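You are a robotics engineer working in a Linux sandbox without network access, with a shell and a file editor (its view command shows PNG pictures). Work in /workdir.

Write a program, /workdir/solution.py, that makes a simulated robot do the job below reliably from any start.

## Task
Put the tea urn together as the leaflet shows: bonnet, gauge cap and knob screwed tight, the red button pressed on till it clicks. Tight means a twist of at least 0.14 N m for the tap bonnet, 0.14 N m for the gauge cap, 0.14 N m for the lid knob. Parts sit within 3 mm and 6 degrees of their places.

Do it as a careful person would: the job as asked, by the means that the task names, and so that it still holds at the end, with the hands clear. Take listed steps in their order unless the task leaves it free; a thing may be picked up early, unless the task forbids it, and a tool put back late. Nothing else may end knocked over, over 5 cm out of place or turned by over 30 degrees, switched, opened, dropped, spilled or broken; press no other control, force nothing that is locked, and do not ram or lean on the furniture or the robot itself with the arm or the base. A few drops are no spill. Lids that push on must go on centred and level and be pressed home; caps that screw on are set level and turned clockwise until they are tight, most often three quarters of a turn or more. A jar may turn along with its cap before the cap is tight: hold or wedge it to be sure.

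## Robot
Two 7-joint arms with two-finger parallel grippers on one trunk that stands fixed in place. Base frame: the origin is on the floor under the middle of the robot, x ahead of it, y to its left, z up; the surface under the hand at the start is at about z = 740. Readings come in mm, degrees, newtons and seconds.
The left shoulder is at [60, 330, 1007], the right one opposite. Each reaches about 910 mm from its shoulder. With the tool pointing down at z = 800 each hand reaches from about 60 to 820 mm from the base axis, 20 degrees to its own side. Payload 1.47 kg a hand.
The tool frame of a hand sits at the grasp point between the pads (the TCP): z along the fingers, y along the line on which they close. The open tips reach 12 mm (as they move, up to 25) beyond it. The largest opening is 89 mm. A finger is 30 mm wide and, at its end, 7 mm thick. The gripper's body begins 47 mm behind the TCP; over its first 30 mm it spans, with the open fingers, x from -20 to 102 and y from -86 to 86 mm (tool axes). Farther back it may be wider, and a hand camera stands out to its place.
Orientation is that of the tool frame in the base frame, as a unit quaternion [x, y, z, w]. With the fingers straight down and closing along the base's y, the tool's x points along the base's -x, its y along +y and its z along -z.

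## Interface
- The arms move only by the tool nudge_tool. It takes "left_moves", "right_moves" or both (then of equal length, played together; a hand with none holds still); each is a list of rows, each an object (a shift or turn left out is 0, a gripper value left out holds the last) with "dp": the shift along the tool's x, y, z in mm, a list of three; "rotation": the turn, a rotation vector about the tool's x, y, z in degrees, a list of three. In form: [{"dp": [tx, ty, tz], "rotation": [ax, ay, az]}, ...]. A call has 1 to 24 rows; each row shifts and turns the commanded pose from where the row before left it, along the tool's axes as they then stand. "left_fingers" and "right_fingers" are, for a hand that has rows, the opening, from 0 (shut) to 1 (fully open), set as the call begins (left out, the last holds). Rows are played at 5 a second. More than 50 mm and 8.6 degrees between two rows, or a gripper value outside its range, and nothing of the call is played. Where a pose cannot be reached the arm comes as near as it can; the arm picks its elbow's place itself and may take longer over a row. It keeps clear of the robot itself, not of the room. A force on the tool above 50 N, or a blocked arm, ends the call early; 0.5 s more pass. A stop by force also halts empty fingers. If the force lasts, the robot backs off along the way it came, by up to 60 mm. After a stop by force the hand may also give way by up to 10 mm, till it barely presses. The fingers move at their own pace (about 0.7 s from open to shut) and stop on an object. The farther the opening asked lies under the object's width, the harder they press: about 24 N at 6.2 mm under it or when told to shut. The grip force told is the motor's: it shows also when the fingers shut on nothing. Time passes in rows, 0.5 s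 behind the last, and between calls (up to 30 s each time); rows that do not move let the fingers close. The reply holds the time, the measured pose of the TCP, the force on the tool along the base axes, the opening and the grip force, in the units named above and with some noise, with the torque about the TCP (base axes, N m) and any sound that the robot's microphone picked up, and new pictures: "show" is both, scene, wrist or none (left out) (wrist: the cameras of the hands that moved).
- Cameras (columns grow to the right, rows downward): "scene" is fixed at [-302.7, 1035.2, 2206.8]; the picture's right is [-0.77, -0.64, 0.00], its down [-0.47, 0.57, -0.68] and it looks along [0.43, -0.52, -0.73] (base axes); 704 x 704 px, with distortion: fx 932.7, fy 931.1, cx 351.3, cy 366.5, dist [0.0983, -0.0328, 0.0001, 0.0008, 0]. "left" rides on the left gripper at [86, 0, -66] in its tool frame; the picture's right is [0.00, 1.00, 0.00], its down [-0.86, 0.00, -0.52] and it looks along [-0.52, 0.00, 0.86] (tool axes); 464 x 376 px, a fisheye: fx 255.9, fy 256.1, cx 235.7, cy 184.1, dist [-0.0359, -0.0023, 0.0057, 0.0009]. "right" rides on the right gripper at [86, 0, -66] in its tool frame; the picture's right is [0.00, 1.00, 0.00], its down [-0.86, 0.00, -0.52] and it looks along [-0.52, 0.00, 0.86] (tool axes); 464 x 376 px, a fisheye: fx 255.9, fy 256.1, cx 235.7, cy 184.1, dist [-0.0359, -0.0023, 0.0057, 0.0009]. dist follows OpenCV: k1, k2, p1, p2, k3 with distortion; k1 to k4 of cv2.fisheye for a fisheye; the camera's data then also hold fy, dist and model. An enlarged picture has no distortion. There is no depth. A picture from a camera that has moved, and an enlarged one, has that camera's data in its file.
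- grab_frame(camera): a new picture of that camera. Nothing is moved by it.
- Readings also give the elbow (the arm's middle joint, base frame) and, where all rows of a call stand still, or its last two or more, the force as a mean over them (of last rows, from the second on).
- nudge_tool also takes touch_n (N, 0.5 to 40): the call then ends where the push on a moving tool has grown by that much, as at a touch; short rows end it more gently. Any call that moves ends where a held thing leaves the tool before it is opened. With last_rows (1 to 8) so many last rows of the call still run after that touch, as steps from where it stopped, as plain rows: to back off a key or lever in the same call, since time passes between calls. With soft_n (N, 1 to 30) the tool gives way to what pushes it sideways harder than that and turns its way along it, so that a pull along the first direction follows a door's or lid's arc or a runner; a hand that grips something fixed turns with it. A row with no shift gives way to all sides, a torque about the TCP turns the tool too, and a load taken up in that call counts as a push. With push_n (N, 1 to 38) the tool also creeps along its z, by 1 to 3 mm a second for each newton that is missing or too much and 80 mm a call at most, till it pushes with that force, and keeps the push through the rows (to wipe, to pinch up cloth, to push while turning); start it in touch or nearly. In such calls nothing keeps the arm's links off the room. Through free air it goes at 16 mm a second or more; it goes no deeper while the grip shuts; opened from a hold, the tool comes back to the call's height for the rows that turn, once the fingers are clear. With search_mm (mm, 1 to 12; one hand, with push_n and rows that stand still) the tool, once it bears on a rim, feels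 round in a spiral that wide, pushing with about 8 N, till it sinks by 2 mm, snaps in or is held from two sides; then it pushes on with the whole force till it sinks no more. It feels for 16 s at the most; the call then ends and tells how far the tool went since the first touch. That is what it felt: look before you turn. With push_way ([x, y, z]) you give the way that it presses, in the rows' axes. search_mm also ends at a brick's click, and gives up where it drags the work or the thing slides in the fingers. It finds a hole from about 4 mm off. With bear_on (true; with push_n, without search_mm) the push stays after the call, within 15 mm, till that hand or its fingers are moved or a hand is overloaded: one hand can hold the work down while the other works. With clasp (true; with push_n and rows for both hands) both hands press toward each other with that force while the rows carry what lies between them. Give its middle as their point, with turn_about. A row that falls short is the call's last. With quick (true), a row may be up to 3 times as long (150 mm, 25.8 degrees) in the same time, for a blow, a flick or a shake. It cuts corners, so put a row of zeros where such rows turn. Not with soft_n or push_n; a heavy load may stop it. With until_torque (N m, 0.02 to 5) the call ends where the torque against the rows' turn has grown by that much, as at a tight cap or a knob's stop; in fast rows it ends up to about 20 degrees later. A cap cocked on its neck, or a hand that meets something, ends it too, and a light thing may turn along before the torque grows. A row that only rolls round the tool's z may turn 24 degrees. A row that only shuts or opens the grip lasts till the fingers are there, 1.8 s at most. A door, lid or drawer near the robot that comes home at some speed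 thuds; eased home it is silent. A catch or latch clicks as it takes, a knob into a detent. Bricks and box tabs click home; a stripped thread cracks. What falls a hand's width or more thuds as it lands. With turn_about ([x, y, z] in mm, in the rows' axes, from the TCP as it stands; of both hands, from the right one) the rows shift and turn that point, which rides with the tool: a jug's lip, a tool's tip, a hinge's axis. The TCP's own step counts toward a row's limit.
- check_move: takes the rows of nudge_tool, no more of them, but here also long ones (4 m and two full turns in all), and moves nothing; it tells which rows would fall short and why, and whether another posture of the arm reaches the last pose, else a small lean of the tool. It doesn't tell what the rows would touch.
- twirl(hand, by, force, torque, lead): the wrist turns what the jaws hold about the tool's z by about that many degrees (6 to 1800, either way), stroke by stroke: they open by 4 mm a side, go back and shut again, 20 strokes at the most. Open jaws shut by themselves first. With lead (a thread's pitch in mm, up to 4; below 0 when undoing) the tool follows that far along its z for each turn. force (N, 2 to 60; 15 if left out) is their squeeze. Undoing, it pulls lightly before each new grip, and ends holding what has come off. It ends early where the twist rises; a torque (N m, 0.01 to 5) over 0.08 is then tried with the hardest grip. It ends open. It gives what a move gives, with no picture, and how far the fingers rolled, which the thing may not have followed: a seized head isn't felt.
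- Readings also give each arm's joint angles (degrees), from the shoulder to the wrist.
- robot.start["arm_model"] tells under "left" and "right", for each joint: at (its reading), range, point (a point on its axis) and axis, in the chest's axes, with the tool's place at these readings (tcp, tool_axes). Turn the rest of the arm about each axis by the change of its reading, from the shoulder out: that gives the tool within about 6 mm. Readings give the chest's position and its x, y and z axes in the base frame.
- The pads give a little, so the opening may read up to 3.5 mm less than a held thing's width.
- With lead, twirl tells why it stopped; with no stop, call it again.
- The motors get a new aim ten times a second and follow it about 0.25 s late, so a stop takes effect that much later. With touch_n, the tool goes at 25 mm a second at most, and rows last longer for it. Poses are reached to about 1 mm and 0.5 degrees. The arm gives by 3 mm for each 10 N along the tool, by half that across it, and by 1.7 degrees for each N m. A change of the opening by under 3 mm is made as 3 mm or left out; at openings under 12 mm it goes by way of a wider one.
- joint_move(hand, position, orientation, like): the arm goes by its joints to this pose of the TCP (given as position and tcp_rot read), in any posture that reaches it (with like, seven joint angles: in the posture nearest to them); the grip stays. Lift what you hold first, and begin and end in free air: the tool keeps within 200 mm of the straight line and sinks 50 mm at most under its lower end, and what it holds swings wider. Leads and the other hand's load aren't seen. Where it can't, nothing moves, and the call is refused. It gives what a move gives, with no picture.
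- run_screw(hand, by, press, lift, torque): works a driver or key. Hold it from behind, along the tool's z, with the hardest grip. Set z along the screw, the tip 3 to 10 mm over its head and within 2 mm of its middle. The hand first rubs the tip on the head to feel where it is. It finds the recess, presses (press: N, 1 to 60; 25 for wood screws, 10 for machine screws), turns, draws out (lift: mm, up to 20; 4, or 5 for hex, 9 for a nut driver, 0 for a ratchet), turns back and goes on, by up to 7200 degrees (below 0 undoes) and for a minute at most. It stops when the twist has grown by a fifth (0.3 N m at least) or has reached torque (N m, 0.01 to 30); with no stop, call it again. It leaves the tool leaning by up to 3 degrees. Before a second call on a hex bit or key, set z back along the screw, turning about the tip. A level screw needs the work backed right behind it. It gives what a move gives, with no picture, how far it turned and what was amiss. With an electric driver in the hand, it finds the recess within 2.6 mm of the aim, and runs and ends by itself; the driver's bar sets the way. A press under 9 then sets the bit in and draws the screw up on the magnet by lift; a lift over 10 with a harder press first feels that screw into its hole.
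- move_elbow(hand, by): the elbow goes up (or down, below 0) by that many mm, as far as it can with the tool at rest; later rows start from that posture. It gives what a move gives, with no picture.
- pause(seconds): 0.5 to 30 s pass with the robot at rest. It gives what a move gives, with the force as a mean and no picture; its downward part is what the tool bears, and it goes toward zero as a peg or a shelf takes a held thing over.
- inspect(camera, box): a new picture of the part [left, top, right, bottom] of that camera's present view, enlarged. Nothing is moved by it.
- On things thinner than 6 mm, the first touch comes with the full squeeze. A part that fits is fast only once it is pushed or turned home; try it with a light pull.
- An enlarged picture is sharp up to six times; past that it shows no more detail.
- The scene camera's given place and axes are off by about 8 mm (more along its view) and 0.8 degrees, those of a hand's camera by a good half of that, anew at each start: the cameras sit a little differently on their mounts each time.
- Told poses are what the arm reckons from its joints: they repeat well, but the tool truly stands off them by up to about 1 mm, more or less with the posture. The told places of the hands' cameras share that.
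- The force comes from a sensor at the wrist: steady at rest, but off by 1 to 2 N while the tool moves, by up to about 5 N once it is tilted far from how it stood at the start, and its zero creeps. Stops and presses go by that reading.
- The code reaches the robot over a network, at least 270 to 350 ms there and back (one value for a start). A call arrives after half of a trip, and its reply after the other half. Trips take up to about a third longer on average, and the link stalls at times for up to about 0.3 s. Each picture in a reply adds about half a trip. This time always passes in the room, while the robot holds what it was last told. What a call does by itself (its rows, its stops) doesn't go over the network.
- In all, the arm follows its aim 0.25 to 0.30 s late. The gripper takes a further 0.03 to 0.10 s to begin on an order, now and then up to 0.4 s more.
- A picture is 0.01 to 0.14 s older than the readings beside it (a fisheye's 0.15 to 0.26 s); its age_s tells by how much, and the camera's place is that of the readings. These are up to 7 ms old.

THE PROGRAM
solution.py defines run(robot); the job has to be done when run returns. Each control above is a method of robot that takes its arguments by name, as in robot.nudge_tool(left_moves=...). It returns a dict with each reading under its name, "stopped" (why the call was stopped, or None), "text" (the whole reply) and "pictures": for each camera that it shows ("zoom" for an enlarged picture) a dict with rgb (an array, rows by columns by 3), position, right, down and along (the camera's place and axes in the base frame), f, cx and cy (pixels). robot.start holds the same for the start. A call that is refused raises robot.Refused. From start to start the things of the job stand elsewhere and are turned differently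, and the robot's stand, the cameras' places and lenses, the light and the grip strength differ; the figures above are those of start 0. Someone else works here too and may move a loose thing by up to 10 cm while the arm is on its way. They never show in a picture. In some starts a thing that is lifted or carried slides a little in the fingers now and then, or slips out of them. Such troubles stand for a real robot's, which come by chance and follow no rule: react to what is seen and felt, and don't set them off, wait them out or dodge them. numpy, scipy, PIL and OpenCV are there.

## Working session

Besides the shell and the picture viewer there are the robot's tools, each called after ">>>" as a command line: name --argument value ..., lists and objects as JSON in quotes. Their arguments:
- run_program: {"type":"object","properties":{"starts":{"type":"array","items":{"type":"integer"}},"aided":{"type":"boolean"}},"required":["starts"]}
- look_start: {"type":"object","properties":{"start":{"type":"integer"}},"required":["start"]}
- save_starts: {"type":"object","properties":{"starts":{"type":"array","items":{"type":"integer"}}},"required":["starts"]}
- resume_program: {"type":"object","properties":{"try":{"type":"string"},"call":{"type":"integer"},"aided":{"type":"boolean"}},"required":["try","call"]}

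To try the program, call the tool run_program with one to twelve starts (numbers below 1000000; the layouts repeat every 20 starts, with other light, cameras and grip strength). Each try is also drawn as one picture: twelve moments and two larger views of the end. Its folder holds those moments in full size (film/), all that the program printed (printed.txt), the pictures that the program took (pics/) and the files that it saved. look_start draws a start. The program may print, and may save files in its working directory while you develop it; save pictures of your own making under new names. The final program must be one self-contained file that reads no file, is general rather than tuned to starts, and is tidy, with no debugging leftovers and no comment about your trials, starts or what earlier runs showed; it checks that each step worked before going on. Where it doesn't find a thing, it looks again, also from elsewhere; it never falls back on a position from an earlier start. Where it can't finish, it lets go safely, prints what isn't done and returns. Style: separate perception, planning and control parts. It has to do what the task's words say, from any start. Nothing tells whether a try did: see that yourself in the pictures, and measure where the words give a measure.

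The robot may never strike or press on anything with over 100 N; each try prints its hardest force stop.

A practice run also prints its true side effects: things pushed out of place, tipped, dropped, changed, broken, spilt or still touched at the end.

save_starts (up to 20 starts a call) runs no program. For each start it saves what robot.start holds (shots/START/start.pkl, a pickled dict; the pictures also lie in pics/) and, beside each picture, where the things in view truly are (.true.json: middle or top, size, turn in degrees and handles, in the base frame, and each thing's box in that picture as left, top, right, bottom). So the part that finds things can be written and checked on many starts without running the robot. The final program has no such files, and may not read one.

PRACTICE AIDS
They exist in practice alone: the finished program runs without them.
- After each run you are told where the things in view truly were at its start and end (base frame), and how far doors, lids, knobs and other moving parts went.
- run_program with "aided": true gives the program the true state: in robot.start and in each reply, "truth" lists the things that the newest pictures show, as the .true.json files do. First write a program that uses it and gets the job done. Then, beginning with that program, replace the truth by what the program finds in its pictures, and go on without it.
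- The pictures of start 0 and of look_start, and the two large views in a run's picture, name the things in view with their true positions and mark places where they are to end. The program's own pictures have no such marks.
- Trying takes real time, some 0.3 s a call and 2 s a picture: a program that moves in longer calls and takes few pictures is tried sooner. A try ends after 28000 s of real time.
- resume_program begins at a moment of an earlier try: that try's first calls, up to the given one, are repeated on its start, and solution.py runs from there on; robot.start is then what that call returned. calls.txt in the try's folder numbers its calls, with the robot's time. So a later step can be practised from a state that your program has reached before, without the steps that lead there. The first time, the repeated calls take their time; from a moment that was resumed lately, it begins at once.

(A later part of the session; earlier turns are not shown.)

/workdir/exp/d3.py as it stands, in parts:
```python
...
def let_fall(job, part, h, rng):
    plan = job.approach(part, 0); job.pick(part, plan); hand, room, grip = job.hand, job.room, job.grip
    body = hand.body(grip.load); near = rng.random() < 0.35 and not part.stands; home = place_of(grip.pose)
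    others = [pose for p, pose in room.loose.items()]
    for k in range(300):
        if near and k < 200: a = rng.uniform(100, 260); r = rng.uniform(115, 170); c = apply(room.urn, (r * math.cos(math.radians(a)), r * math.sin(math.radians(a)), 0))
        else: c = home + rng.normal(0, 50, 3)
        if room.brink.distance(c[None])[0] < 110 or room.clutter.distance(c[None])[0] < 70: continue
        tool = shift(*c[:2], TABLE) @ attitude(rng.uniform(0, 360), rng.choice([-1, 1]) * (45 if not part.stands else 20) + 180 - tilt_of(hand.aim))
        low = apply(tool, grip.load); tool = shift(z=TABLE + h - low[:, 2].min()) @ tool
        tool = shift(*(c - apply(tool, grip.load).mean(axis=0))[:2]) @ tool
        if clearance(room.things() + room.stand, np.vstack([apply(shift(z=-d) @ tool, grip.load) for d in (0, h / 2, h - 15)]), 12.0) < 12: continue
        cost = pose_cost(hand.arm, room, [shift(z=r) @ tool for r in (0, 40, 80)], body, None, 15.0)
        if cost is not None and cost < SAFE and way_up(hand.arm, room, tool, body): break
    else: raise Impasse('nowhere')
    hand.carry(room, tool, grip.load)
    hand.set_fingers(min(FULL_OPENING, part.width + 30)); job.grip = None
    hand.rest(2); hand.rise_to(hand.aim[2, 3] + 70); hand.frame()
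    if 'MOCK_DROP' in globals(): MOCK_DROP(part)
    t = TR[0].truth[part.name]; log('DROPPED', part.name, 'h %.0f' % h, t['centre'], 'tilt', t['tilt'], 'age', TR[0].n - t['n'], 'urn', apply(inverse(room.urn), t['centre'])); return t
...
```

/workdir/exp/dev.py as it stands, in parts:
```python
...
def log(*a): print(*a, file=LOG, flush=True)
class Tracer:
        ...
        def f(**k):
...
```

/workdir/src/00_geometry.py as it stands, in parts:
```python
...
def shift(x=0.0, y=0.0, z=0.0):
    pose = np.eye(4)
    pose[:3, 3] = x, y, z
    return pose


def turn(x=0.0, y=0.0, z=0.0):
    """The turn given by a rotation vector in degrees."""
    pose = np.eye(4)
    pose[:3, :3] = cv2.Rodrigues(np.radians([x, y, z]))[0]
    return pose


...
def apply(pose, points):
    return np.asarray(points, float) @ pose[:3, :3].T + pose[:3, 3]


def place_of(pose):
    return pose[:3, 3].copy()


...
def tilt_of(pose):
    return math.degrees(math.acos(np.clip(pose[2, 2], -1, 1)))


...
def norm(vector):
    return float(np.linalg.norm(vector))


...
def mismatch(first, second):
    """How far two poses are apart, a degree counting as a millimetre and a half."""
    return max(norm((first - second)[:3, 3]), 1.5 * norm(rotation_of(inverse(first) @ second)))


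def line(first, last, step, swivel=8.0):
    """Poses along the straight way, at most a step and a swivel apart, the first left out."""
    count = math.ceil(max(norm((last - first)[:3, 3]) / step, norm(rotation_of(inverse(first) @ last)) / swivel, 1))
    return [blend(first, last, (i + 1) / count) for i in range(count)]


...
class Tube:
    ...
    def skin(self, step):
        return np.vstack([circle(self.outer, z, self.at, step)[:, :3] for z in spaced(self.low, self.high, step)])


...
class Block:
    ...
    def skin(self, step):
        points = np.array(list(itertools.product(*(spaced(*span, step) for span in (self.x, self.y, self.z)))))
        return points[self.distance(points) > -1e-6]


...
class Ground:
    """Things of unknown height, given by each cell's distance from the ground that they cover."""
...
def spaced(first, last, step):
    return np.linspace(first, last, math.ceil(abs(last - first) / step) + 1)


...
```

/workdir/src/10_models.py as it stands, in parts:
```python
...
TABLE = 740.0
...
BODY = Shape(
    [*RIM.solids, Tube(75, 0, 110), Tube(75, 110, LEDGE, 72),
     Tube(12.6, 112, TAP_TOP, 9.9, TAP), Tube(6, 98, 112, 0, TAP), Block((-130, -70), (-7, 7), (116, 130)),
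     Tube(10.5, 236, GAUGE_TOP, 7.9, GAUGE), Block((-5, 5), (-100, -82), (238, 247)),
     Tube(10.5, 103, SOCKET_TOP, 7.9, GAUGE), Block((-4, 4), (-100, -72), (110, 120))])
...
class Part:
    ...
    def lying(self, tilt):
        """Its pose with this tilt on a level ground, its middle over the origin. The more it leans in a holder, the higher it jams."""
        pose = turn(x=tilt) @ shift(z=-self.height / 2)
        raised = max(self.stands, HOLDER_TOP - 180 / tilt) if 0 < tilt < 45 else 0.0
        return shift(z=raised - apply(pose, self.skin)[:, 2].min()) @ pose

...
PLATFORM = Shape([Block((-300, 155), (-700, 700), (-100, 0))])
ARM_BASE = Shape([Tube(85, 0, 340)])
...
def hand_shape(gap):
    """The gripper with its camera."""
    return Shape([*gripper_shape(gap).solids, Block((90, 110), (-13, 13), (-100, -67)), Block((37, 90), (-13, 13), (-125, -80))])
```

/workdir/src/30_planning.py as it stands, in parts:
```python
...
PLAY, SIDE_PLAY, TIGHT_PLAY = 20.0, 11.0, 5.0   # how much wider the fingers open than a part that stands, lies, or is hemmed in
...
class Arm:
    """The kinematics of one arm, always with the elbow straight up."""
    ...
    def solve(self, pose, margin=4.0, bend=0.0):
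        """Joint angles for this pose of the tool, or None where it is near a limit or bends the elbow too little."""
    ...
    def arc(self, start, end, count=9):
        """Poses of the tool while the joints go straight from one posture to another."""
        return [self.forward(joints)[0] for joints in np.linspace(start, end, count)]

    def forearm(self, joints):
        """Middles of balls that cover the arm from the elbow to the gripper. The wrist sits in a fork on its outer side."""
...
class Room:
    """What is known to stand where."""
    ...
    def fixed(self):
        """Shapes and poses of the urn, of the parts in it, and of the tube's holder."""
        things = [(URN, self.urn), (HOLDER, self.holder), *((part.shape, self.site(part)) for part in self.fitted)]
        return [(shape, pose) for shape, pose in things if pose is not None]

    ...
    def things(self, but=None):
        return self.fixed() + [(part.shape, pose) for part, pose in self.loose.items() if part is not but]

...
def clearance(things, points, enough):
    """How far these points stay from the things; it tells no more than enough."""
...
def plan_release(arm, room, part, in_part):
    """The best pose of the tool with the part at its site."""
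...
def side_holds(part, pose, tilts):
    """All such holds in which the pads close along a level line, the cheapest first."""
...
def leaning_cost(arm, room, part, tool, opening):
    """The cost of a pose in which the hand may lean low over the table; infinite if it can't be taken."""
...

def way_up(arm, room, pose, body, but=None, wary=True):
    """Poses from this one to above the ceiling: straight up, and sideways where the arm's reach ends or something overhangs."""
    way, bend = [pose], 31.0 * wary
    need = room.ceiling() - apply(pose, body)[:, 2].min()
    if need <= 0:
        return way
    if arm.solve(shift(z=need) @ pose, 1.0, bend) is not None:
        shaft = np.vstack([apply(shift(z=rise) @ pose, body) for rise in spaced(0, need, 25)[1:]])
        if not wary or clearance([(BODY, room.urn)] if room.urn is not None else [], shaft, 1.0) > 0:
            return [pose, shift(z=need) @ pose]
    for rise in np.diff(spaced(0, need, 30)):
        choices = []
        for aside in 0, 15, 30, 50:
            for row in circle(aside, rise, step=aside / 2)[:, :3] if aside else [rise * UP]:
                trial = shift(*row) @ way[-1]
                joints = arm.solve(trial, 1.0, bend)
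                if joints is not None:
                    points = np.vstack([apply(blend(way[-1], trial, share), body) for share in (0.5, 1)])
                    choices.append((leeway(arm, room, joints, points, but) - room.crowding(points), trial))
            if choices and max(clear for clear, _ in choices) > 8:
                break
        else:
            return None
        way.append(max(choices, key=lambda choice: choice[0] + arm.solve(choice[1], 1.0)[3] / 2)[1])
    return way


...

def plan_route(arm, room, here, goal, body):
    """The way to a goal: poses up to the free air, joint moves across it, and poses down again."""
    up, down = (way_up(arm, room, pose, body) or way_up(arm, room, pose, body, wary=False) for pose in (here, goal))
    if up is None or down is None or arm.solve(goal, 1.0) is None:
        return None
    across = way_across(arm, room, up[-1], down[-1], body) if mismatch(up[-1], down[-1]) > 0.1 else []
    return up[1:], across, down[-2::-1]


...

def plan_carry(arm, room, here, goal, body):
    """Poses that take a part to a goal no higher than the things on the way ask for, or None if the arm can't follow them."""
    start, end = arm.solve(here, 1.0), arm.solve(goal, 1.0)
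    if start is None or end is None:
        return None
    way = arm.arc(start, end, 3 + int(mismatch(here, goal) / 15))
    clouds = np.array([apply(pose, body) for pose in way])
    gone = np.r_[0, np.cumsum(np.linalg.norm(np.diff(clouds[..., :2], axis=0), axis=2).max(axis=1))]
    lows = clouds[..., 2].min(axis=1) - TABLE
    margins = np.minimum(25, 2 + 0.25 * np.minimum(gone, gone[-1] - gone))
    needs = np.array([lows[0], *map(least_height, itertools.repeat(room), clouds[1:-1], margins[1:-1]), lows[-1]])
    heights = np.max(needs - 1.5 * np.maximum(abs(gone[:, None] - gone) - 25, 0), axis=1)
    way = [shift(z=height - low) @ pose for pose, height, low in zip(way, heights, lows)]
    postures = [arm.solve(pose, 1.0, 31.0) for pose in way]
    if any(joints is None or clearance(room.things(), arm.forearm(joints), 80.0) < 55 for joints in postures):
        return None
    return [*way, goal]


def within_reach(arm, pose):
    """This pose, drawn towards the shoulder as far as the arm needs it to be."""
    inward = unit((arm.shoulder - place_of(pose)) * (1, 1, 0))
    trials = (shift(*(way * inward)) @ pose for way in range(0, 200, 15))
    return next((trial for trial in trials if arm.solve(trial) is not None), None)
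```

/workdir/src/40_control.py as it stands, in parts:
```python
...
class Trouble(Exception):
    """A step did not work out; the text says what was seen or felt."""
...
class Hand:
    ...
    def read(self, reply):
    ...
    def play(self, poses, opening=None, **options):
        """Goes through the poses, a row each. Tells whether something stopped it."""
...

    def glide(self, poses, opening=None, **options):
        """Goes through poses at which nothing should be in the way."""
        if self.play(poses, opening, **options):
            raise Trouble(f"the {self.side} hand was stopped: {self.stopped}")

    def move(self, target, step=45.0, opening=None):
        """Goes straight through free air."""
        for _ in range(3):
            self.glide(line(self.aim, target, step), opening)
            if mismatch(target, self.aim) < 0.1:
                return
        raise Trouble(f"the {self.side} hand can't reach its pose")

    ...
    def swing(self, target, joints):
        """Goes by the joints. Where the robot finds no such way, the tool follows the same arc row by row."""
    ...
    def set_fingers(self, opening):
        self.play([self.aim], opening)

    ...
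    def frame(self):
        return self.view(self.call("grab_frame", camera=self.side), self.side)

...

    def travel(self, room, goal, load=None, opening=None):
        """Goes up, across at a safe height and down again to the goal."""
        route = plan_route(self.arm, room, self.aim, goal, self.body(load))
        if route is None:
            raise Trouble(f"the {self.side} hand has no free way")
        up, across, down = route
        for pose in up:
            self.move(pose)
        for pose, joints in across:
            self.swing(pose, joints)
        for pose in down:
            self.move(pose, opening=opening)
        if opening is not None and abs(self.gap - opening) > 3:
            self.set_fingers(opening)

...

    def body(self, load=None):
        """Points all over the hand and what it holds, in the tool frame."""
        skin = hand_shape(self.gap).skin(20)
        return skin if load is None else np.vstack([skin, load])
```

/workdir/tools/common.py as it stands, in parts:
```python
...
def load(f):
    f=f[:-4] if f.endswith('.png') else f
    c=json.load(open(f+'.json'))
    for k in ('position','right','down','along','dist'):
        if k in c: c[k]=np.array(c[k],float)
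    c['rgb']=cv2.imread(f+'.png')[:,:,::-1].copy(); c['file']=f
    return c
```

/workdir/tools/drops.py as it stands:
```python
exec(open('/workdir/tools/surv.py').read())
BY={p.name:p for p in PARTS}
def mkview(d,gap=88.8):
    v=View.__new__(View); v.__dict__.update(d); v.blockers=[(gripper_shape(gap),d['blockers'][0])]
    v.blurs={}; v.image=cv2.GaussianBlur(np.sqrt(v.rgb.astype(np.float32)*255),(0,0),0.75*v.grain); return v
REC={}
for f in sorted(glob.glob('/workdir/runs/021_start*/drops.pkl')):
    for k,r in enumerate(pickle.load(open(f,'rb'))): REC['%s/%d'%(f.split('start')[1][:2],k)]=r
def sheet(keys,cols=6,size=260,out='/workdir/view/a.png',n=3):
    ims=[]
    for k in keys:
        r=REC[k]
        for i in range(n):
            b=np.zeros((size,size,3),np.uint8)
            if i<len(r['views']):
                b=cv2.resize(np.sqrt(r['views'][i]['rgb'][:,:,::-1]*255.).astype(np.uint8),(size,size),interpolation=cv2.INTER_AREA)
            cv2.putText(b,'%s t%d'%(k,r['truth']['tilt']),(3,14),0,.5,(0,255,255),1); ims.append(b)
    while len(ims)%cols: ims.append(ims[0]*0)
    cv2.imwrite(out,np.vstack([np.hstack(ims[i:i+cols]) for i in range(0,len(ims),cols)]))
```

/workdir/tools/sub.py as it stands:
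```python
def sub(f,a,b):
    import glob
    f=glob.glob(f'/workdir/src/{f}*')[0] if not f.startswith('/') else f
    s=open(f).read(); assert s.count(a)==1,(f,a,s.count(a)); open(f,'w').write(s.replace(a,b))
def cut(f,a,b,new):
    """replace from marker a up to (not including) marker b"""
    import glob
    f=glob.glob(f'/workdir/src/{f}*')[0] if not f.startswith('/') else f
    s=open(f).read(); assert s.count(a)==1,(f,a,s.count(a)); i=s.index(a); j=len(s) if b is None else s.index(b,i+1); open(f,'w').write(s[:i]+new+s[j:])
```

```bash
cd /workdir && d=$(ls -d runs/024*start20*); grep -nE "plan|TROUBLE|RESULT|DROPPED|carried|refused" $d/log.txt | cut -c1-220 | tr -s ' ' | head -60; python3 - <<'E'
import pickle
s=pickle.load(open('/workdir/shots/0/start.pkl','rb'))
print(s['arm_model']['left']['range'])
E
```

```text
93:plan tap spring right pitch 10 -> 10 yaw -135 -> -25 risk 3 cost 12 tilt 0 final
106: carried ['60', '113', '232', '188', '197', '119', '11'] None [-12.03 0.08 11.8 0.34 0.4 1.33 -2.41]
111:DROPPED tap spring h 35 [485.0, -56.0, 747.0] tilt 90 age 0 urn [ -74.33 -106.19 7. ]
178:plan tap spring right pitch 55 -> 8 yaw -145 -> -150 risk 14 cost 36 tilt 90 ('to', array([ 562.42, -298.6 , 742.47]), 27)
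190: carried ['199', '275', '275', '213', '138', '64', '60'] None [-10.2 0.48 11.3 -0.03 -5.63 0.1 3.99]
222:RESULT tap spring S t90 t0
224:plan pump stem left pitch 0 -> 0 yaw -180 -> 160 risk 2 cost 4 tilt 0 final
238: carried ['60', '60', '60', '60', '60'] None [ 12.79 0.39 -14. -0.15 2.78 1.59 -2.35]
243:DROPPED pump stem h 35 [412.0, 329.0, 801.0] tilt 0 age 0 urn [-147.73 278.73 61. ]
266:plan pump stem left pitch 0 -> 0 yaw -180 -> 160 risk 2 cost 4 tilt 0 final
279: carried ['60', '60', '60', '60', '70'] None [ 5.35 -0.21 -5.2 0.16 -0.27 -0.38 0.2 ]
284:DROPPED pump stem h 70 [493.0, 167.0, 803.0] tilt 4 age 0 urn [-66.56 116.82 63. ]
308:RESULT pump stem t4
310:plan gauge cap right pitch 0 -> 0 yaw 165 -> -160 risk 2 cost 5 tilt 0 final
331: carried ['46', '99', '37'] None [-42.2 11.11 47.3 14. -87.49 -29.85 66.14]
336:DROPPED gauge cap h 35 [640.0, -423.0, 754.0] tilt 180 age 0 urn [ 81.06 -473.03 14. ]
360:plan gauge cap right pitch 55 -> 35 yaw -179 -> 60 risk 3 cost 22 tilt 180 ('to', array([ 673.05, -132.04, 755.63]), 90)
371: carried ['60', '60', '70', '139', '197', '195', '82', '61'] None [ -29.83 33.49 54.2 -44.46 96.75 -75.44 -127.6 ]
385:TROUBLE gauge cap the right hand can't reach its pose
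393:TROUBLE gauge cap the right hand can't reach its pose
394:RESULT gauge cap t180 (the right hand can't reach its) search (the right hand can't reach its)
396:plan tap bonnet right pitch 10 -> 10 yaw -120 -> -10 risk 2 cost 15 tilt 0 final
407: plan = job.approach(part, 0); job.pick(part, plan); hand, room, grip = job.hand, job.room, job.grip
409: self.call_on(plan.side).travel(room, shift(z=start_height(part, expected)) @ plan.grasp, opening=plan.opening)
418:RESULT tap bonnet FAIL the right hand can't reach its
420:plan tap plunger left pitch 10 -> 10 yaw -165 -> 25 risk 2 cost 11 tilt 0 final
431: plan = job.approach(part, 0); job.pick(part, plan); hand, room, grip = job.hand, job.room, job.grip
433: self.call_on(plan.side).travel(room, shift(z=start_height(part, expected)) @ plan.grasp, opening=plan.opening)
448:RESULT tap plunger FAIL the right hand can't reach its
450:plan lid knob right pitch 0 -> 0 yaw -165 -> -140 risk 2 cost 7 tilt 0 final
461: plan = job.approach(part, 0); job.pick(part, plan); hand, room, grip = job.hand, job.room, job.grip
463: self.call_on(plan.side).travel(room, shift(z=start_height(part, expected)) @ plan.grasp, opening=plan.opening)
472:RESULT lid knob FAIL the right hand can't reach its
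474:plan drip grid left pitch 28 -> 28 yaw -96 -> -0 risk 5 cost 24 tilt 0 final
485: plan = job.approach(part, 0); job.pick(part, plan); hand, room, grip = job.hand, job.room, job.grip
487: self.call_on(plan.side).travel(room, shift(z=start_height(part, expected)) @ plan.grasp, opening=plan.opening)
502:RESULT drip grid FAIL the right hand can't reach its
504:plan red tap button left pitch 10 -> 10 yaw -105 -> 10 risk 8 cost 16 tilt 0 final
515: plan = job.approach(part, 0); job.pick(part, plan); hand, room, grip = job.hand, job.room, job.grip
517: self.call_on(plan.side).travel(room, shift(z=start_height(part, expected)) @ plan.grasp, opening=plan.opening)
532:RESULT red tap button FAIL the right hand can't reach its
534:plan gauge tube right pitch 12 -> 12 yaw 126 -> 80 risk 4 cost 12 tilt 0 final
550: carried ['60', '60', '60', '35'] None [ 9.67 0.86 -17.4 0.31 12.15 -0.4 -5.59]
555:DROPPED gauge tube h 35 [728.0, -354.0, 746.0] tilt 90 age 0 urn [ 168.99 -403.93 6. ]
620:plan gauge tube right pitch 0 -> 0 yaw -112 -> -82 risk 3 cost 12 tilt 91 ('to', array([669.21, -43.26, 747.19]), 91)
632: carried ['60', '60', '60', '60', '60', '60', '60'] None [-6.04 0.44 8.4 -0.21 -6.73 0.2 3.93]
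714:plan gauge tube right pitch 0 -> 0 yaw 102 -> 102 risk 4 cost 9 tilt 90 ('to', array([663.26, -44.33, 745.9 ]), 90)
723: carried ['60', '60', '60'] None [ 0.94 -0.15 -1.4 0.31 1.24 -0.17 -0.65]
807:plan gauge tube right pitch 0 -> 0 yaw -93 -> -93 risk 4 cost 10 tilt 90 ('to', array([683.54, -42.58, 746.97]), 90)
816: carried ['60', '60', '60'] None [-1.68 0.17 2.3 -0.13 -1.96 0. 0.97]
894:plan gauge tube right pitch 0 -> 0 yaw -90 -> -90 risk 5 cost 11 tilt 90 ('to', array([680.32, -42.5 , 746.83]), 90)
903: carried ['60', '60', '60'] None [-1.13 0.04 1.6 0.04 -1.31 -0.14 0.67]
980:plan gauge tube right pitch 0 -> 0 yaw -90 -> -90 risk 4 cost 10 tilt 90 ('to', array([680.54, -42.5 , 746.33]), 90)
989: carried ['60', '60', '60'] None [-0.84 0.11 1.2 -0.23 -0.94 0.1 0.36]
1041:plan gauge tube right pitch 0 -> 0 yaw -86 -> 94 risk 3 cost 9 tilt 90 ('to', array([674.61, -42.69, 745.71]), 90)
1049:TROUBLE gauge tube the fingers didn't get down beside the gauge tube
1050:RESULT gauge tube t91 t90 t90 t90 t90 t90 (the fingers didn't get down be)
[[-175.0, 175.0], [-116.0, 118.0], [-175.0, 175.0], [-3.0, 181.0], [-175.0, 175.0], [-95.0, 178.0], [-175.0, 175.0]]
```

```bash
cd /workdir && cp -r src src_old8 && python3 - <<'E'
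exec(open('tools/sub.py').read())
# way_up: margin, all fixed things
sub('30',"""        if not wary or clearance([(BODY, room.urn)] if room.urn is not None else [], shaft, 1.0) > 0:""",
"""        if not wary or clearance(room.fixed(), shaft, 6.0) > 5:""")
sub('30','''def plan_route(arm, room, here, goal, body):
    """The way to a goal: poses up to the free air, joint moves across it, and poses down again."""
    up, down = (way_up(arm, room, pose, body) or way_up(arm, room, pose, body, wary=False) for pose in (here, goal))
''','''def plan_route(arm, room, here, body, goal, last_body):
    """The way to a goal: poses up to the free air, joint moves across it, and poses down again."""
    up, down = (way_up(arm, room, *end) or way_up(arm, room, *end, wary=False) for end in ((here, body), (goal, last_body)))
''')
cut('30','def plan_carry(','def within_reach(','''def hops(arm, way, postures, slack):
    """Joint moves that follow a way of poses, straying from each by no more than its slack."""
    strays = [norm((pose - passed)[:3, 3]) for pose, passed in zip(way, arm.arc(postures[0], postures[-1], len(way)))] / slack
    worst = int(np.argmax(strays))
    if strays[worst] < 1 or worst in (0, len(way) - 1):
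        return [(way[-1], postures[-1])]
    return [hop for half in (slice(worst + 1), slice(worst, None)) for hop in hops(arm, way[half], postures[half], slack[half])]


def plan_carry(arm, room, here, goal, body):
    """A route like the above that is no higher than the things on the way ask for, or None if the arm can't follow it."""
    start, end = arm.solve(here, 1.0), arm.solve(goal, 1.0)
    if start is None or end is None:
        return None
    way = arm.arc(start, end, 3 + int(mismatch(here, goal) / 15))
    clouds = np.array([apply(pose, body) for pose in way])
    gone = np.r_[0, np.cumsum(np.linalg.norm(np.diff(clouds[..., :2], axis=0), axis=2).max(axis=1))]
    lows = clouds[..., 2].min(axis=1) - TABLE
    margins = np.minimum(30, 2 + 0.3 * np.minimum(gone, gone[-1] - gone))
    needs = np.array([lows[0], *map(least_height, itertools.repeat(room), clouds[1:-1], margins[1:-1]), lows[-1]])
    heights = np.max(needs - 1.5 * np.maximum(abs(gone[:, None] - gone) - 25, 0), axis=1)
    way = [shift(z=height - low) @ pose for pose, height, low in zip(way, heights, lows)]
    postures = [arm.solve(pose, 1.0, 31.0) for pose in way]
    if any(joints is None or clearance(room.things(), arm.forearm(joints), 80.0) < 55 for joints in postures):
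        return None
    return way[:1], hops(arm, way, postures, 1 + (margins + heights - needs) / 2), [goal]


''')
cut('40','    def travel(self','    def body(','''    def reach(self, target):
        """Goes straight through free air, or by the joints where the arm's posture doesn't allow that."""
        try:
            self.move(target)
        except Trouble:
            joints = self.arm.solve(target, 1.0)
            if self.stopped or joints is None:
                raise
            self.swing(target, joints)

    def follow(self, route, opening=None):
        if route is None:
            raise Trouble(f"the {self.side} hand has no free way")
        up, across, down = route
        for pose in up:
            self.reach(pose)
        for pose, joints in across:
            self.swing(pose, joints)
        if opening is not None and abs(self.gap - opening) > 3:
            self.set_fingers(opening)
        for pose in down:
            self.reach(pose)

    def travel(self, room, goal, opening=None):
        """Goes up, across at a safe height and down again to the goal."""
        self.follow(plan_route(self.arm, room, self.aim, self.body(), goal, self.body(opening)), opening)

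    def carry(self, room, goal, load):
        """Takes a part to a goal low over the table, or by the high way where that can't be done."""
        body = np.vstack([self.body(), load])
        route = plan_carry(self.arm, room, self.aim, goal, body)
        log('   carrying', route and ['%.0f' % (apply(pose, body)[:, 2].min() - TABLE) for pose, _ in route[1]])
        self.follow(route or plan_route(self.arm, room, self.aim, body, goal, body))
        log('   carried', self.joints - self.arm.solve(self.aim, 0.0) if self.arm.solve(self.aim, 0.0) is not None else None)

''')
cut('40','    def body(',None,'''    def body(self, opening=None):
        """Points all over the hand, in the tool frame."""
        return hand_shape(self.gap if opening is None else opening).skin(20)
''')
sub('40','''    def move(self, target, step=45.0, opening=None):
        """Goes straight through free air."""
        for _ in range(3):
            self.glide(line(self.aim, target, step), opening)''','''    def move(self, target, step=45.0):
        """Goes straight through free air."""
        for _ in range(3):
            self.glide(line(self.aim, target, step))''')
sub('40','''    def glide(self, poses, opening=None, **options):
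        """Goes through poses at which nothing should be in the way."""
        if self.play(poses, opening, **options):''','''    def glide(self, poses, **options):
        """Goes through poses at which nothing should be in the way."""
        if self.play(poses, **options):''')
sub('/workdir/exp/d3.py',"body = hand.body(grip.load)","body = np.vstack([hand.body(), grip.load])")
E
grep -n "travel(\|\.body(\|glide(" src/*.py exp/d3.py | cut -c1-170; cat tools/mockall.sh; cat tools/t_resc.py | head -50
```

```text
src/40_control.py:75:    def glide(self, poses, **options):
src/40_control.py:83:            self.glide(line(self.aim, target, step))
src/40_control.py:125:            self.glide(retrace(arc, 45))
src/40_control.py:187:    def travel(self, room, goal, opening=None):
src/40_control.py:189:        self.follow(plan_route(self.arm, room, self.aim, self.body(), goal, self.body(opening)), opening)
src/40_control.py:193:        body = np.vstack([self.body(), load])
src/45_grip.py:170:        hand.glide([self.tool(angle, self.sunk) for angle in spaced(self.angle, self.first, 24)], quick=True)
src/50_job.py:34:        hand.travel(self.room, shift(290, 520 * hand.arm.sign, 1110) @ attitude(90 * hand.arm.sign))
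src/50_job.py:50:                hand.travel(self.room, pose, opening=FULL_OPENING)
src/50_job.py:98:            self.call_on(side).travel(room, tool, opening=FULL_OPENING)
src/50_job.py:147:            self.call_on(plan.side).travel(room, shift(z=start_height(part, expected)) @ plan.grasp, opening=plan.opening)
exp/d3.py:5:    body = np.vstack([hand.body(), grip.load]); near = rng.random() < 0.35 and not part.stands; home = place_of(grip.pose)
cd /workdir; python3 tools/mock.py 0 1 2 3 4 5 6 7 8 9 > /tmp/o1 2>&1 & python3 tools/mock.py 10 11 12 13 14 15 16 17 18 19 > /tmp/o2 2>&1; wait; cat /tmp/o1 /tmp/o2 | grep -v "^fitted 15" | uniq -c | cut -c1-200
"""random fallen parts along their carry paths: how many have a plan"""
exec(open('/workdir/tools/drops.py').read())
import multiprocessing as mp
cv2.setNumThreads(1)
def mkroom(s):
    d=f'/workdir/runs/023_start{s}'; st=state(d); start=pickle.load(open(f'/workdir/shots/{int(s)%20}/start.pkl','rb'))
    arms={k:Arm(start,k) for k in ('right','left')}
    room=Room([(PLATFORM,shift(z=TABLE))]+[(ARM_BASE,shift(*a.shoulder[:2],TABLE)) for a in arms.values()],st['urn'],st['holder'],{BY[k]:v for k,v in st['loose'].items()})
    room.clutter,room.brink=(Ground(st[k][0].astype(float),*st[k][1:]) for k in ('clutter','brink')); return arms,room
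TUMB=[p for p in PARTS if len(p.tilts)>1]
def case(seed):
    rng=np.random.default_rng(seed); s=rng.choice([40,41,42,43,44,45,46,47,49,50,51]); arms,room=mkroom(s); part=TUMB[seed%len(TUMB)]
    for p in PARTS[:PARTS.index(part)]: room.loose.pop(p,None); room.fitted.append(p)
    a,b=place_of(room.loose.pop(part)),place_of(room.site(part)); things=room.things(); skin=part.shape.skin(4)
    free=lambda q:clearance(things,apply(q,skin)+0.3*UP,1.0)>0 and room.clutter.distance(place_of(q)[None])[0]>-5
    while True:
        c=a+(b-a)*rng.uniform(0,1)**1.5+rng.normal(0,35,3); c[2]=TABLE; tilt=rng.choice(part.tilts[1:]); pose=shift(*c)@turn(z=rng.uniform(0,360))@part.lying(tilt)
        if norm((c-place_of(room.urn))[:2])<75 or room.brink.distance(c[None])[0]<15: continue
        if not free(pose): pose=shift(z=6)@pose; 
        elif 85<tilt<105 and not part.oblong and rng.random()<.5:
            way=pose[:3,0]*rng.choice([-1,1])
            for _ in range(int(rng.uniform(0,200))//2):
                if not free(shift(*2*way)@pose): break
                pose=shift(*2*way)@pose
        if free(pose) and (apply(pose,skin)[:,2].min()<TABLE+1 or PLATE.distance(apply(inverse(room.urn),c[None]+3*UP))[0]<0): break
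    room.loose[part]=pose; return s,arms,room,part,pose
def job(seed):
    s,arms,room,part,pose=case(seed); t0=time.process_time(); plans=plan_part(arms,room,part); pts=apply(pose,part.shape.skin(4))
    name=lambda sh:'urn' if sh is URN else 'holder' if sh is HOLDER else [p.name for p in PARTS if p.shape is sh][0]
    near=sorted((clearance([(BODY if sh is URN else sh,po)],pts,200.),name(sh)) for sh,po in room.things(part))[:2]
    mid=apply(pose,(0,0,part.height/2))
    return seed,bool(plans),'%d %s t%.0f at %s urn%s z%.0f clutter %.0f near %s %.0fs %s'%(s,part.name,tilt_of(pose),mid[:2].round(),apply(inverse(room.urn),mid)[:2].round(),pts[:,2].min()-TABLE,room.clutter.distance(mid[None])[0],' '.join('%s %.0f'%(n,d) for d,n in near),time.process_time()-t0,plans and 'w%.0f p%.0f lean %.0f cost %.0f'%(plans[0].width,plans[0].play,180-tilt_of(plans[0].grasp),plans[0].cost))
if __name__=='__main__':
    seeds=[int(a) for a in sys.argv[1:]] if len(sys.argv)>2 else range(int(sys.argv[1])); bad=[]
    for seed,ok,text in mp.Pool(2).imap(job,seeds):
        if not ok: bad.append(seed)
        if not ok or len(sys.argv)>2: print(seed,'OK' if ok else 'NO',text,flush=True)
    print(len(bad),'of',len(seeds),*bad)
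```

```bash
cd /workdir && python3 - <<'E'
exec(open('tools/sub.py').read())
sub('30','''def way_up(arm, room, pose, body, but=None, wary=True):''','''def can_rise(room, pose, body, height):
    """Whether nothing overhangs the hand for this far up."""
    return all(clearance(room.fixed(), apply(shift(z=rise) @ pose, body), 6.0) > 5 for rise in spaced(0, height, 25) if rise > 12)


def way_up(arm, room, pose, body, but=None, wary=True):''')
sub('30','''    if arm.solve(shift(z=need) @ pose, 1.0, bend) is not None:
        shaft = np.vstack([apply(shift(z=rise) @ pose, body) for rise in spaced(0, need, 25)[1:]])
        if not wary or clearance(room.fixed(), shaft, 6.0) > 5:
            return [pose, shift(z=need) @ pose]
''','''    if arm.solve(shift(z=need) @ pose, 1.0, bend) is not None and (not wary or can_rise(room, pose, body, need)):
        return [pose, shift(z=need) @ pose]
''')
sub('30','''        return None
    return way[:1], hops(''','''        return None
    if not (can_rise(room, here, body, heights[0] - lows[0]) and can_rise(room, goal, body, heights[-1] - lows[-1])):
        return None
    return way[:1], hops(''')
E
cat > /tmp/t1.py <<'E'
exec(open('/workdir/tools/t_resc.py').read().split('TUMB=')[0])
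import glob
d='/workdir/runs/024_start20'; print(sorted(glob.glob(d+'/state*')))
E
python3 /tmp/t1.py; cat tools/drops.py | head -30; grep -n "found gauge tube" runs/024_start20/log.txt; sed -n 600,622p runs/024_start20/log.txt | cut -c1-200
```

```text
['/workdir/runs/024_start20/state_071_surveyed.b64', '/workdir/runs/024_start20/state_071_tap_spring.b64', '/workdir/runs/024_start20/state_129_surveyed.b64', '/workdir/runs/024_start20/state_171_pump_stem.b64', '/workdir/runs/024_start20/state_231_gauge_cap.b64', '/workdir/runs/024_start20/state_294_surveyed.b64', '/workdir/runs/024_start20/state_294_tap_bonnet.b64', '/workdir/runs/024_start20/state_300_tap_plunger.b64', '/workdir/runs/024_start20/state_306_lid_knob.b64', '/workdir/runs/024_start20/state_312_drip_grid.b64', '/workdir/runs/024_start20/state_318_red_tap_button.b64', '/workdir/runs/024_start20/state_324_gauge_tube.b64', '/workdir/runs/024_start20/state_553_end.b64']
exec(open('/workdir/tools/surv.py').read())
BY={p.name:p for p in PARTS}
def mkview(d,gap=88.8):
    v=View.__new__(View); v.__dict__.update(d); v.blockers=[(gripper_shape(gap),d['blockers'][0])]
    v.blurs={}; v.image=cv2.GaussianBlur(np.sqrt(v.rgb.astype(np.float32)*255),(0,0),0.75*v.grain); return v
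REC={}
for f in sorted(glob.glob('/workdir/runs/021_start*/drops.pkl')):
    for k,r in enumerate(pickle.load(open(f,'rb'))): REC['%s/%d'%(f.split('start')[1][:2],k)]=r
def sheet(keys,cols=6,size=260,out='/workdir/view/a.png',n=3):
    ims=[]
    for k in keys:
        r=REC[k]
        for i in range(n):
            b=np.zeros((size,size,3),np.uint8)
            if i<len(r['views']):
                b=cv2.resize(np.sqrt(r['views'][i]['rgb'][:,:,::-1]*255.).astype(np.uint8),(size,size),interpolation=cv2.INTER_AREA)
            cv2.putText(b,'%s t%d'%(k,r['truth']['tilt']),(3,14),0,.5,(0,255,255),1); ims.append(b)
    while len(ims)%cols: ims.append(ims[0]*0)
    cv2.imwrite(out,np.vstack([np.hstack(ims[i:i+cols]) for i in range(0,len(ims),cols)]))
618:   found gauge tube [ 728.   -353.75  747.21] tilt 91 low 0.8 sup 1.00
712:   found gauge tube [ 620.97 -124.46  746.11] tilt 90 low 0.3 sup 1.00
805:   found gauge tube [ 630.   -112.56  747.62] tilt 90 low 1.3 sup 1.00
892:   found gauge tube [ 627.94 -115.76  747.38] tilt 90 low 1.1 sup 1.00
978:   found gauge tube [ 630.67 -118.25  746.77] tilt 90 low 0.8 sup 1.00
1039:   found gauge tube [ 662.66 -123.46  746.71] tilt 90 low 0.6 sup 1.00
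   lying 10 78 -34 0.43 [ 0.3  -0.13 -2.92 -0.5  -0.54  0.07 -0.02  0.03  0.04 -0.13  0.09  0.06]
   lying 10 0 -54 0.39 [-0.26  0.99 -5.07 -0.81 -0.02 -0.    0.08 -0.09 -0.01  0.    0.09 -0.06]
   lying 10 -162 -19 0.46 [ 1.5   1.46 -2.58 -0.82 -2.27  0.34  0.14  0.1  -0.12 -0.14  0.21  0.03]
   lying 15 -168 6 0.52 [ 1.03  1.22 -1.03 -0.72 -0.02 -0.04  0.23 -0.02 -0.01  0.02  0.18  0.01]
   lying 15 0 -9 0.48 [ 0.62 -4.34  1.99 -1.19  0.41  0.11  0.03 -0.02 -0.04  0.07 -0.04 -0.15]
   lying 15 96 -43 0.41 [ 0.68  3.31 -2.25  0.76  0.55 -0.21 -0.    0.06 -0.22  0.06 -0.09 -0.11]
   lying 20 0 -13 0.47 [-1.06  1.32 -3.14 -1.32  0.93  0.34  0.   -0.01  0.09 -0.11  0.13  0.1 ]
   lying 20 30 -36 0.41 [-1.21 -1.36 -2.93 -0.72  0.28  0.22  0.04 -0.01  0.05 -0.01  0.07 -0.  ]
   lying 20 -30 -79 0.33 [-0.81 -0.88  2.76 -1.02  1.71  0.36 -0.11  0.06  0.06 -0.11 -0.01  0.1 ]
   lying 101 162 214 1.00 [ -3.62   0.1  -13.72  10.43  -4.18  -3.92   0.07   0.01  -0.11   0.08   0.04  -0.11]
   lying 101 -24 213 0.99 [ -3.62   0.1  -13.7   -9.85   3.98   1.99   0.07   0.    -0.1    0.08   0.04  -0.11]
   lying 101 6 -8 0.48 [-0.24 -5.57  2.   -4.44 -0.24 -1.18  0.07  0.1  -0.05  0.07  0.01 -0.07]
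   lying 106 162 213 0.99 [ -6.34  -2.67 -19.85  15.07  -6.05  -3.87   0.01  -0.01  -0.07   0.05   0.06  -0.14]
   lying 106 -24 215 1.00 [ -3.58   2.82 -19.64 -14.33   5.79   1.95   0.    -0.08  -0.05   0.02   0.02  -0.09]
   lying 106 6 -12 0.47 [ -0.18 -11.05  -3.72  -9.81  -0.7   -1.13   0.06   0.11   0.02   0.04   0.02  -0.12]
   lying 112 162 31 0.57 [-1.61 -1.5  -7.7   0.11 -0.21 -0.42 -0.07  0.    0.08 -0.18  0.12  0.06]
   lying 112 -30 94 0.72 [ -3.47   2.33 -11.25  -6.87   2.29   3.64  -0.14   0.01   0.32  -0.34   0.24   0.34]
   lying 112 0 -5 0.49 [-2.17  0.01 -1.65  2.71  2.14 -5.2  -0.24 -0.    0.09 -0.16 -0.06  0.11]
   found gauge tube [ 728.   -353.75  747.21] tilt 91 low 0.8 sup 1.00
   TRUTH examined gauge tube [728.0, -354.0, 746.0] z [738.0, 754.0] tilt 90 yaw 158.0 age 0
plan gauge tube right pitch 0 -> 0 yaw -112 -> -82 risk 3 cost 12 tilt 91 ('to', array([669.21, -43.26, 747.19]), 91)
#378 762s nudge r 1  p [ 726.5 -353.6  974.2] yaw 90.0 f [-0.4  0.2  0.4] m [-0.02 -0.1   0.  ] gap 88.8 0.1 
#379 763s nudge r 1  p [ 726.  -353.9  997. ] yaw 90.0 f [-0.2  0.2  0.1] m [-0.03 -0.08 -0.02] gap 88.8 0.1 
```

```bash
cd /workdir && grep -n "TRUTH examined gauge tube" runs/024_start20/log.txt | cut -c1-150; head -20 tools/surv.py; cat > tools/t_tube.py <<'E'
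exec(open('/workdir/tools/t_resc.py').read().split('def mkroom')[0])
import zlib,base64
def load_room(f):
    st=pickle.loads(zlib.decompress(base64.b64decode(open(f).read()))); s=int(f.split('start')[1][:2]); start=pickle.load(open(f'/workdir/shots/{s%20}/start.pkl','rb'))
    arms={k:Arm(start,k) for k in ('right','left')}
    room=Room([(PLATFORM,shift(z=TABLE))]+[(ARM_BASE,shift(*a.shoulder[:2],TABLE)) for a in arms.values()],st['urn'],st['holder'],{BY[k]:v for k,v in st['loose'].items()},[BY[k] for k in st['fitted']])
    room.clutter,room.brink=(Ground(st[k][0].astype(float),*st[k][1:]) for k in ('clutter','brink')); return arms,room
if __name__=='__main__':
    arms,room=load_room('/workdir/runs/024_start20/state_324_gauge_tube.b64'); part=GAUGE_TUBE; print(place_of(room.urn))
    for yaw in (-32,148):
        pose=shift(621,-124,TABLE)@turn(z=yaw)@part.lying(90); room.loose[part]=pose; print(place_of(pose))
        for h in side_holds(part,pose,(0,)):
            print('%.1f'%h.cost,'lean %.0f'%(180-tilt_of(pose@h.in_part)),[ '%.1f'%leaning_cost(a,room,part,pose@h.in_part,h.width+SIDE_PLAY) for a in arms.values()],[plan_release(a,room,part,h.in_part)[0] for a in arms.values()])
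E
python3 tools/t_tube.py
```

```text
619:   TRUTH examined gauge tube [728.0, -354.0, 746.0] z [738.0, 754.0] tilt 90 yaw 158.0 age 0
713:   TRUTH examined gauge tube [621.0, -125.0, 746.0] z [739.0, 753.0] tilt 90 yaw -167.0 age 0
806:   TRUTH examined gauge tube [630.0, -113.0, 746.0] z [740.0, 752.0] tilt 90 yaw 178.0 age 0
893:   TRUTH examined gauge tube [628.0, -117.0, 746.0] z [738.0, 754.0] tilt 90 yaw 180.0 age 0
979:   TRUTH examined gauge tube [631.0, -119.0, 746.0] z [738.0, 754.0] tilt 90 yaw 180.0 age 0
1040:   TRUTH examined gauge tube [663.0, -124.0, 746.0] z [738.0, 754.0] tilt 90 yaw 4.0 age 0
exec(open('/workdir/tools/off.py').read())
CAMR=np.array([[0,1,0],[-.857,0,-.515],[-.515,0,.857]]).T; CAMR=Rotation.from_matrix(CAMR).as_matrix()
CAMERA_PLACE=np.array([86.,0,-66])
def truth(s):
    T={}
    for c in ('scene','left','right'):
        for t in json.load(open(f'/workdir/shots/{s%20}/pics/000_{c}.true.json'))['things']: T[t['name']]=t
    return T
def loadview(f,gap=88.8):
    c=load(f); C=shift(*c['position']); C[:3,:3]=Rotation.from_matrix(np.stack([c[k] for k in ('right','down','along')],1)).as_matrix()
    M=shift(*CAMERA_PLACE); M[:3,:3]=CAMR; tool=C@inverse(M)
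    v=View(c,c['position'],np.eye(4),[(gripper_shape(gap),tool)]); v.file=f; return v
def runviews(d):
    return {s:[loadview(f[:-5]) for f in sorted(glob.glob(f'{d}/pics/*_{s}.json'))[1:9]] for s in ('left','right')}
import zlib,base64
def state(d): return pickle.loads(zlib.decompress(base64.b64decode(open(sorted(glob.glob(d+'/state_*'))[0]).read())))
def surveyed(d,n=6):
    st=state(d); V=[]
    for side in ('right','left'):
        for f in sorted(glob.glob(f'{d}/pics/*_{side}.json'))[1:1+n]:
[559.44  50.11 740.  ]
[662.07 -58.28 745.71]
14.4 lean 45 ['inf', 'inf'] [np.float64(6.0978744484188345), np.float64(6.502095800964222)]
14.6 lean 55 ['inf', 'inf'] [np.float64(5.58454092531398), np.float64(6.163576930541819)]
[ 579.93 -189.72  745.71]
14.4 lean 45 ['inf', 'inf'] [np.float64(6.0978744484188345), np.float64(6.502095800964222)]
14.6 lean 55 ['inf', 'inf'] [np.float64(5.58454092531398), np.float64(6.163576930541819)]
```

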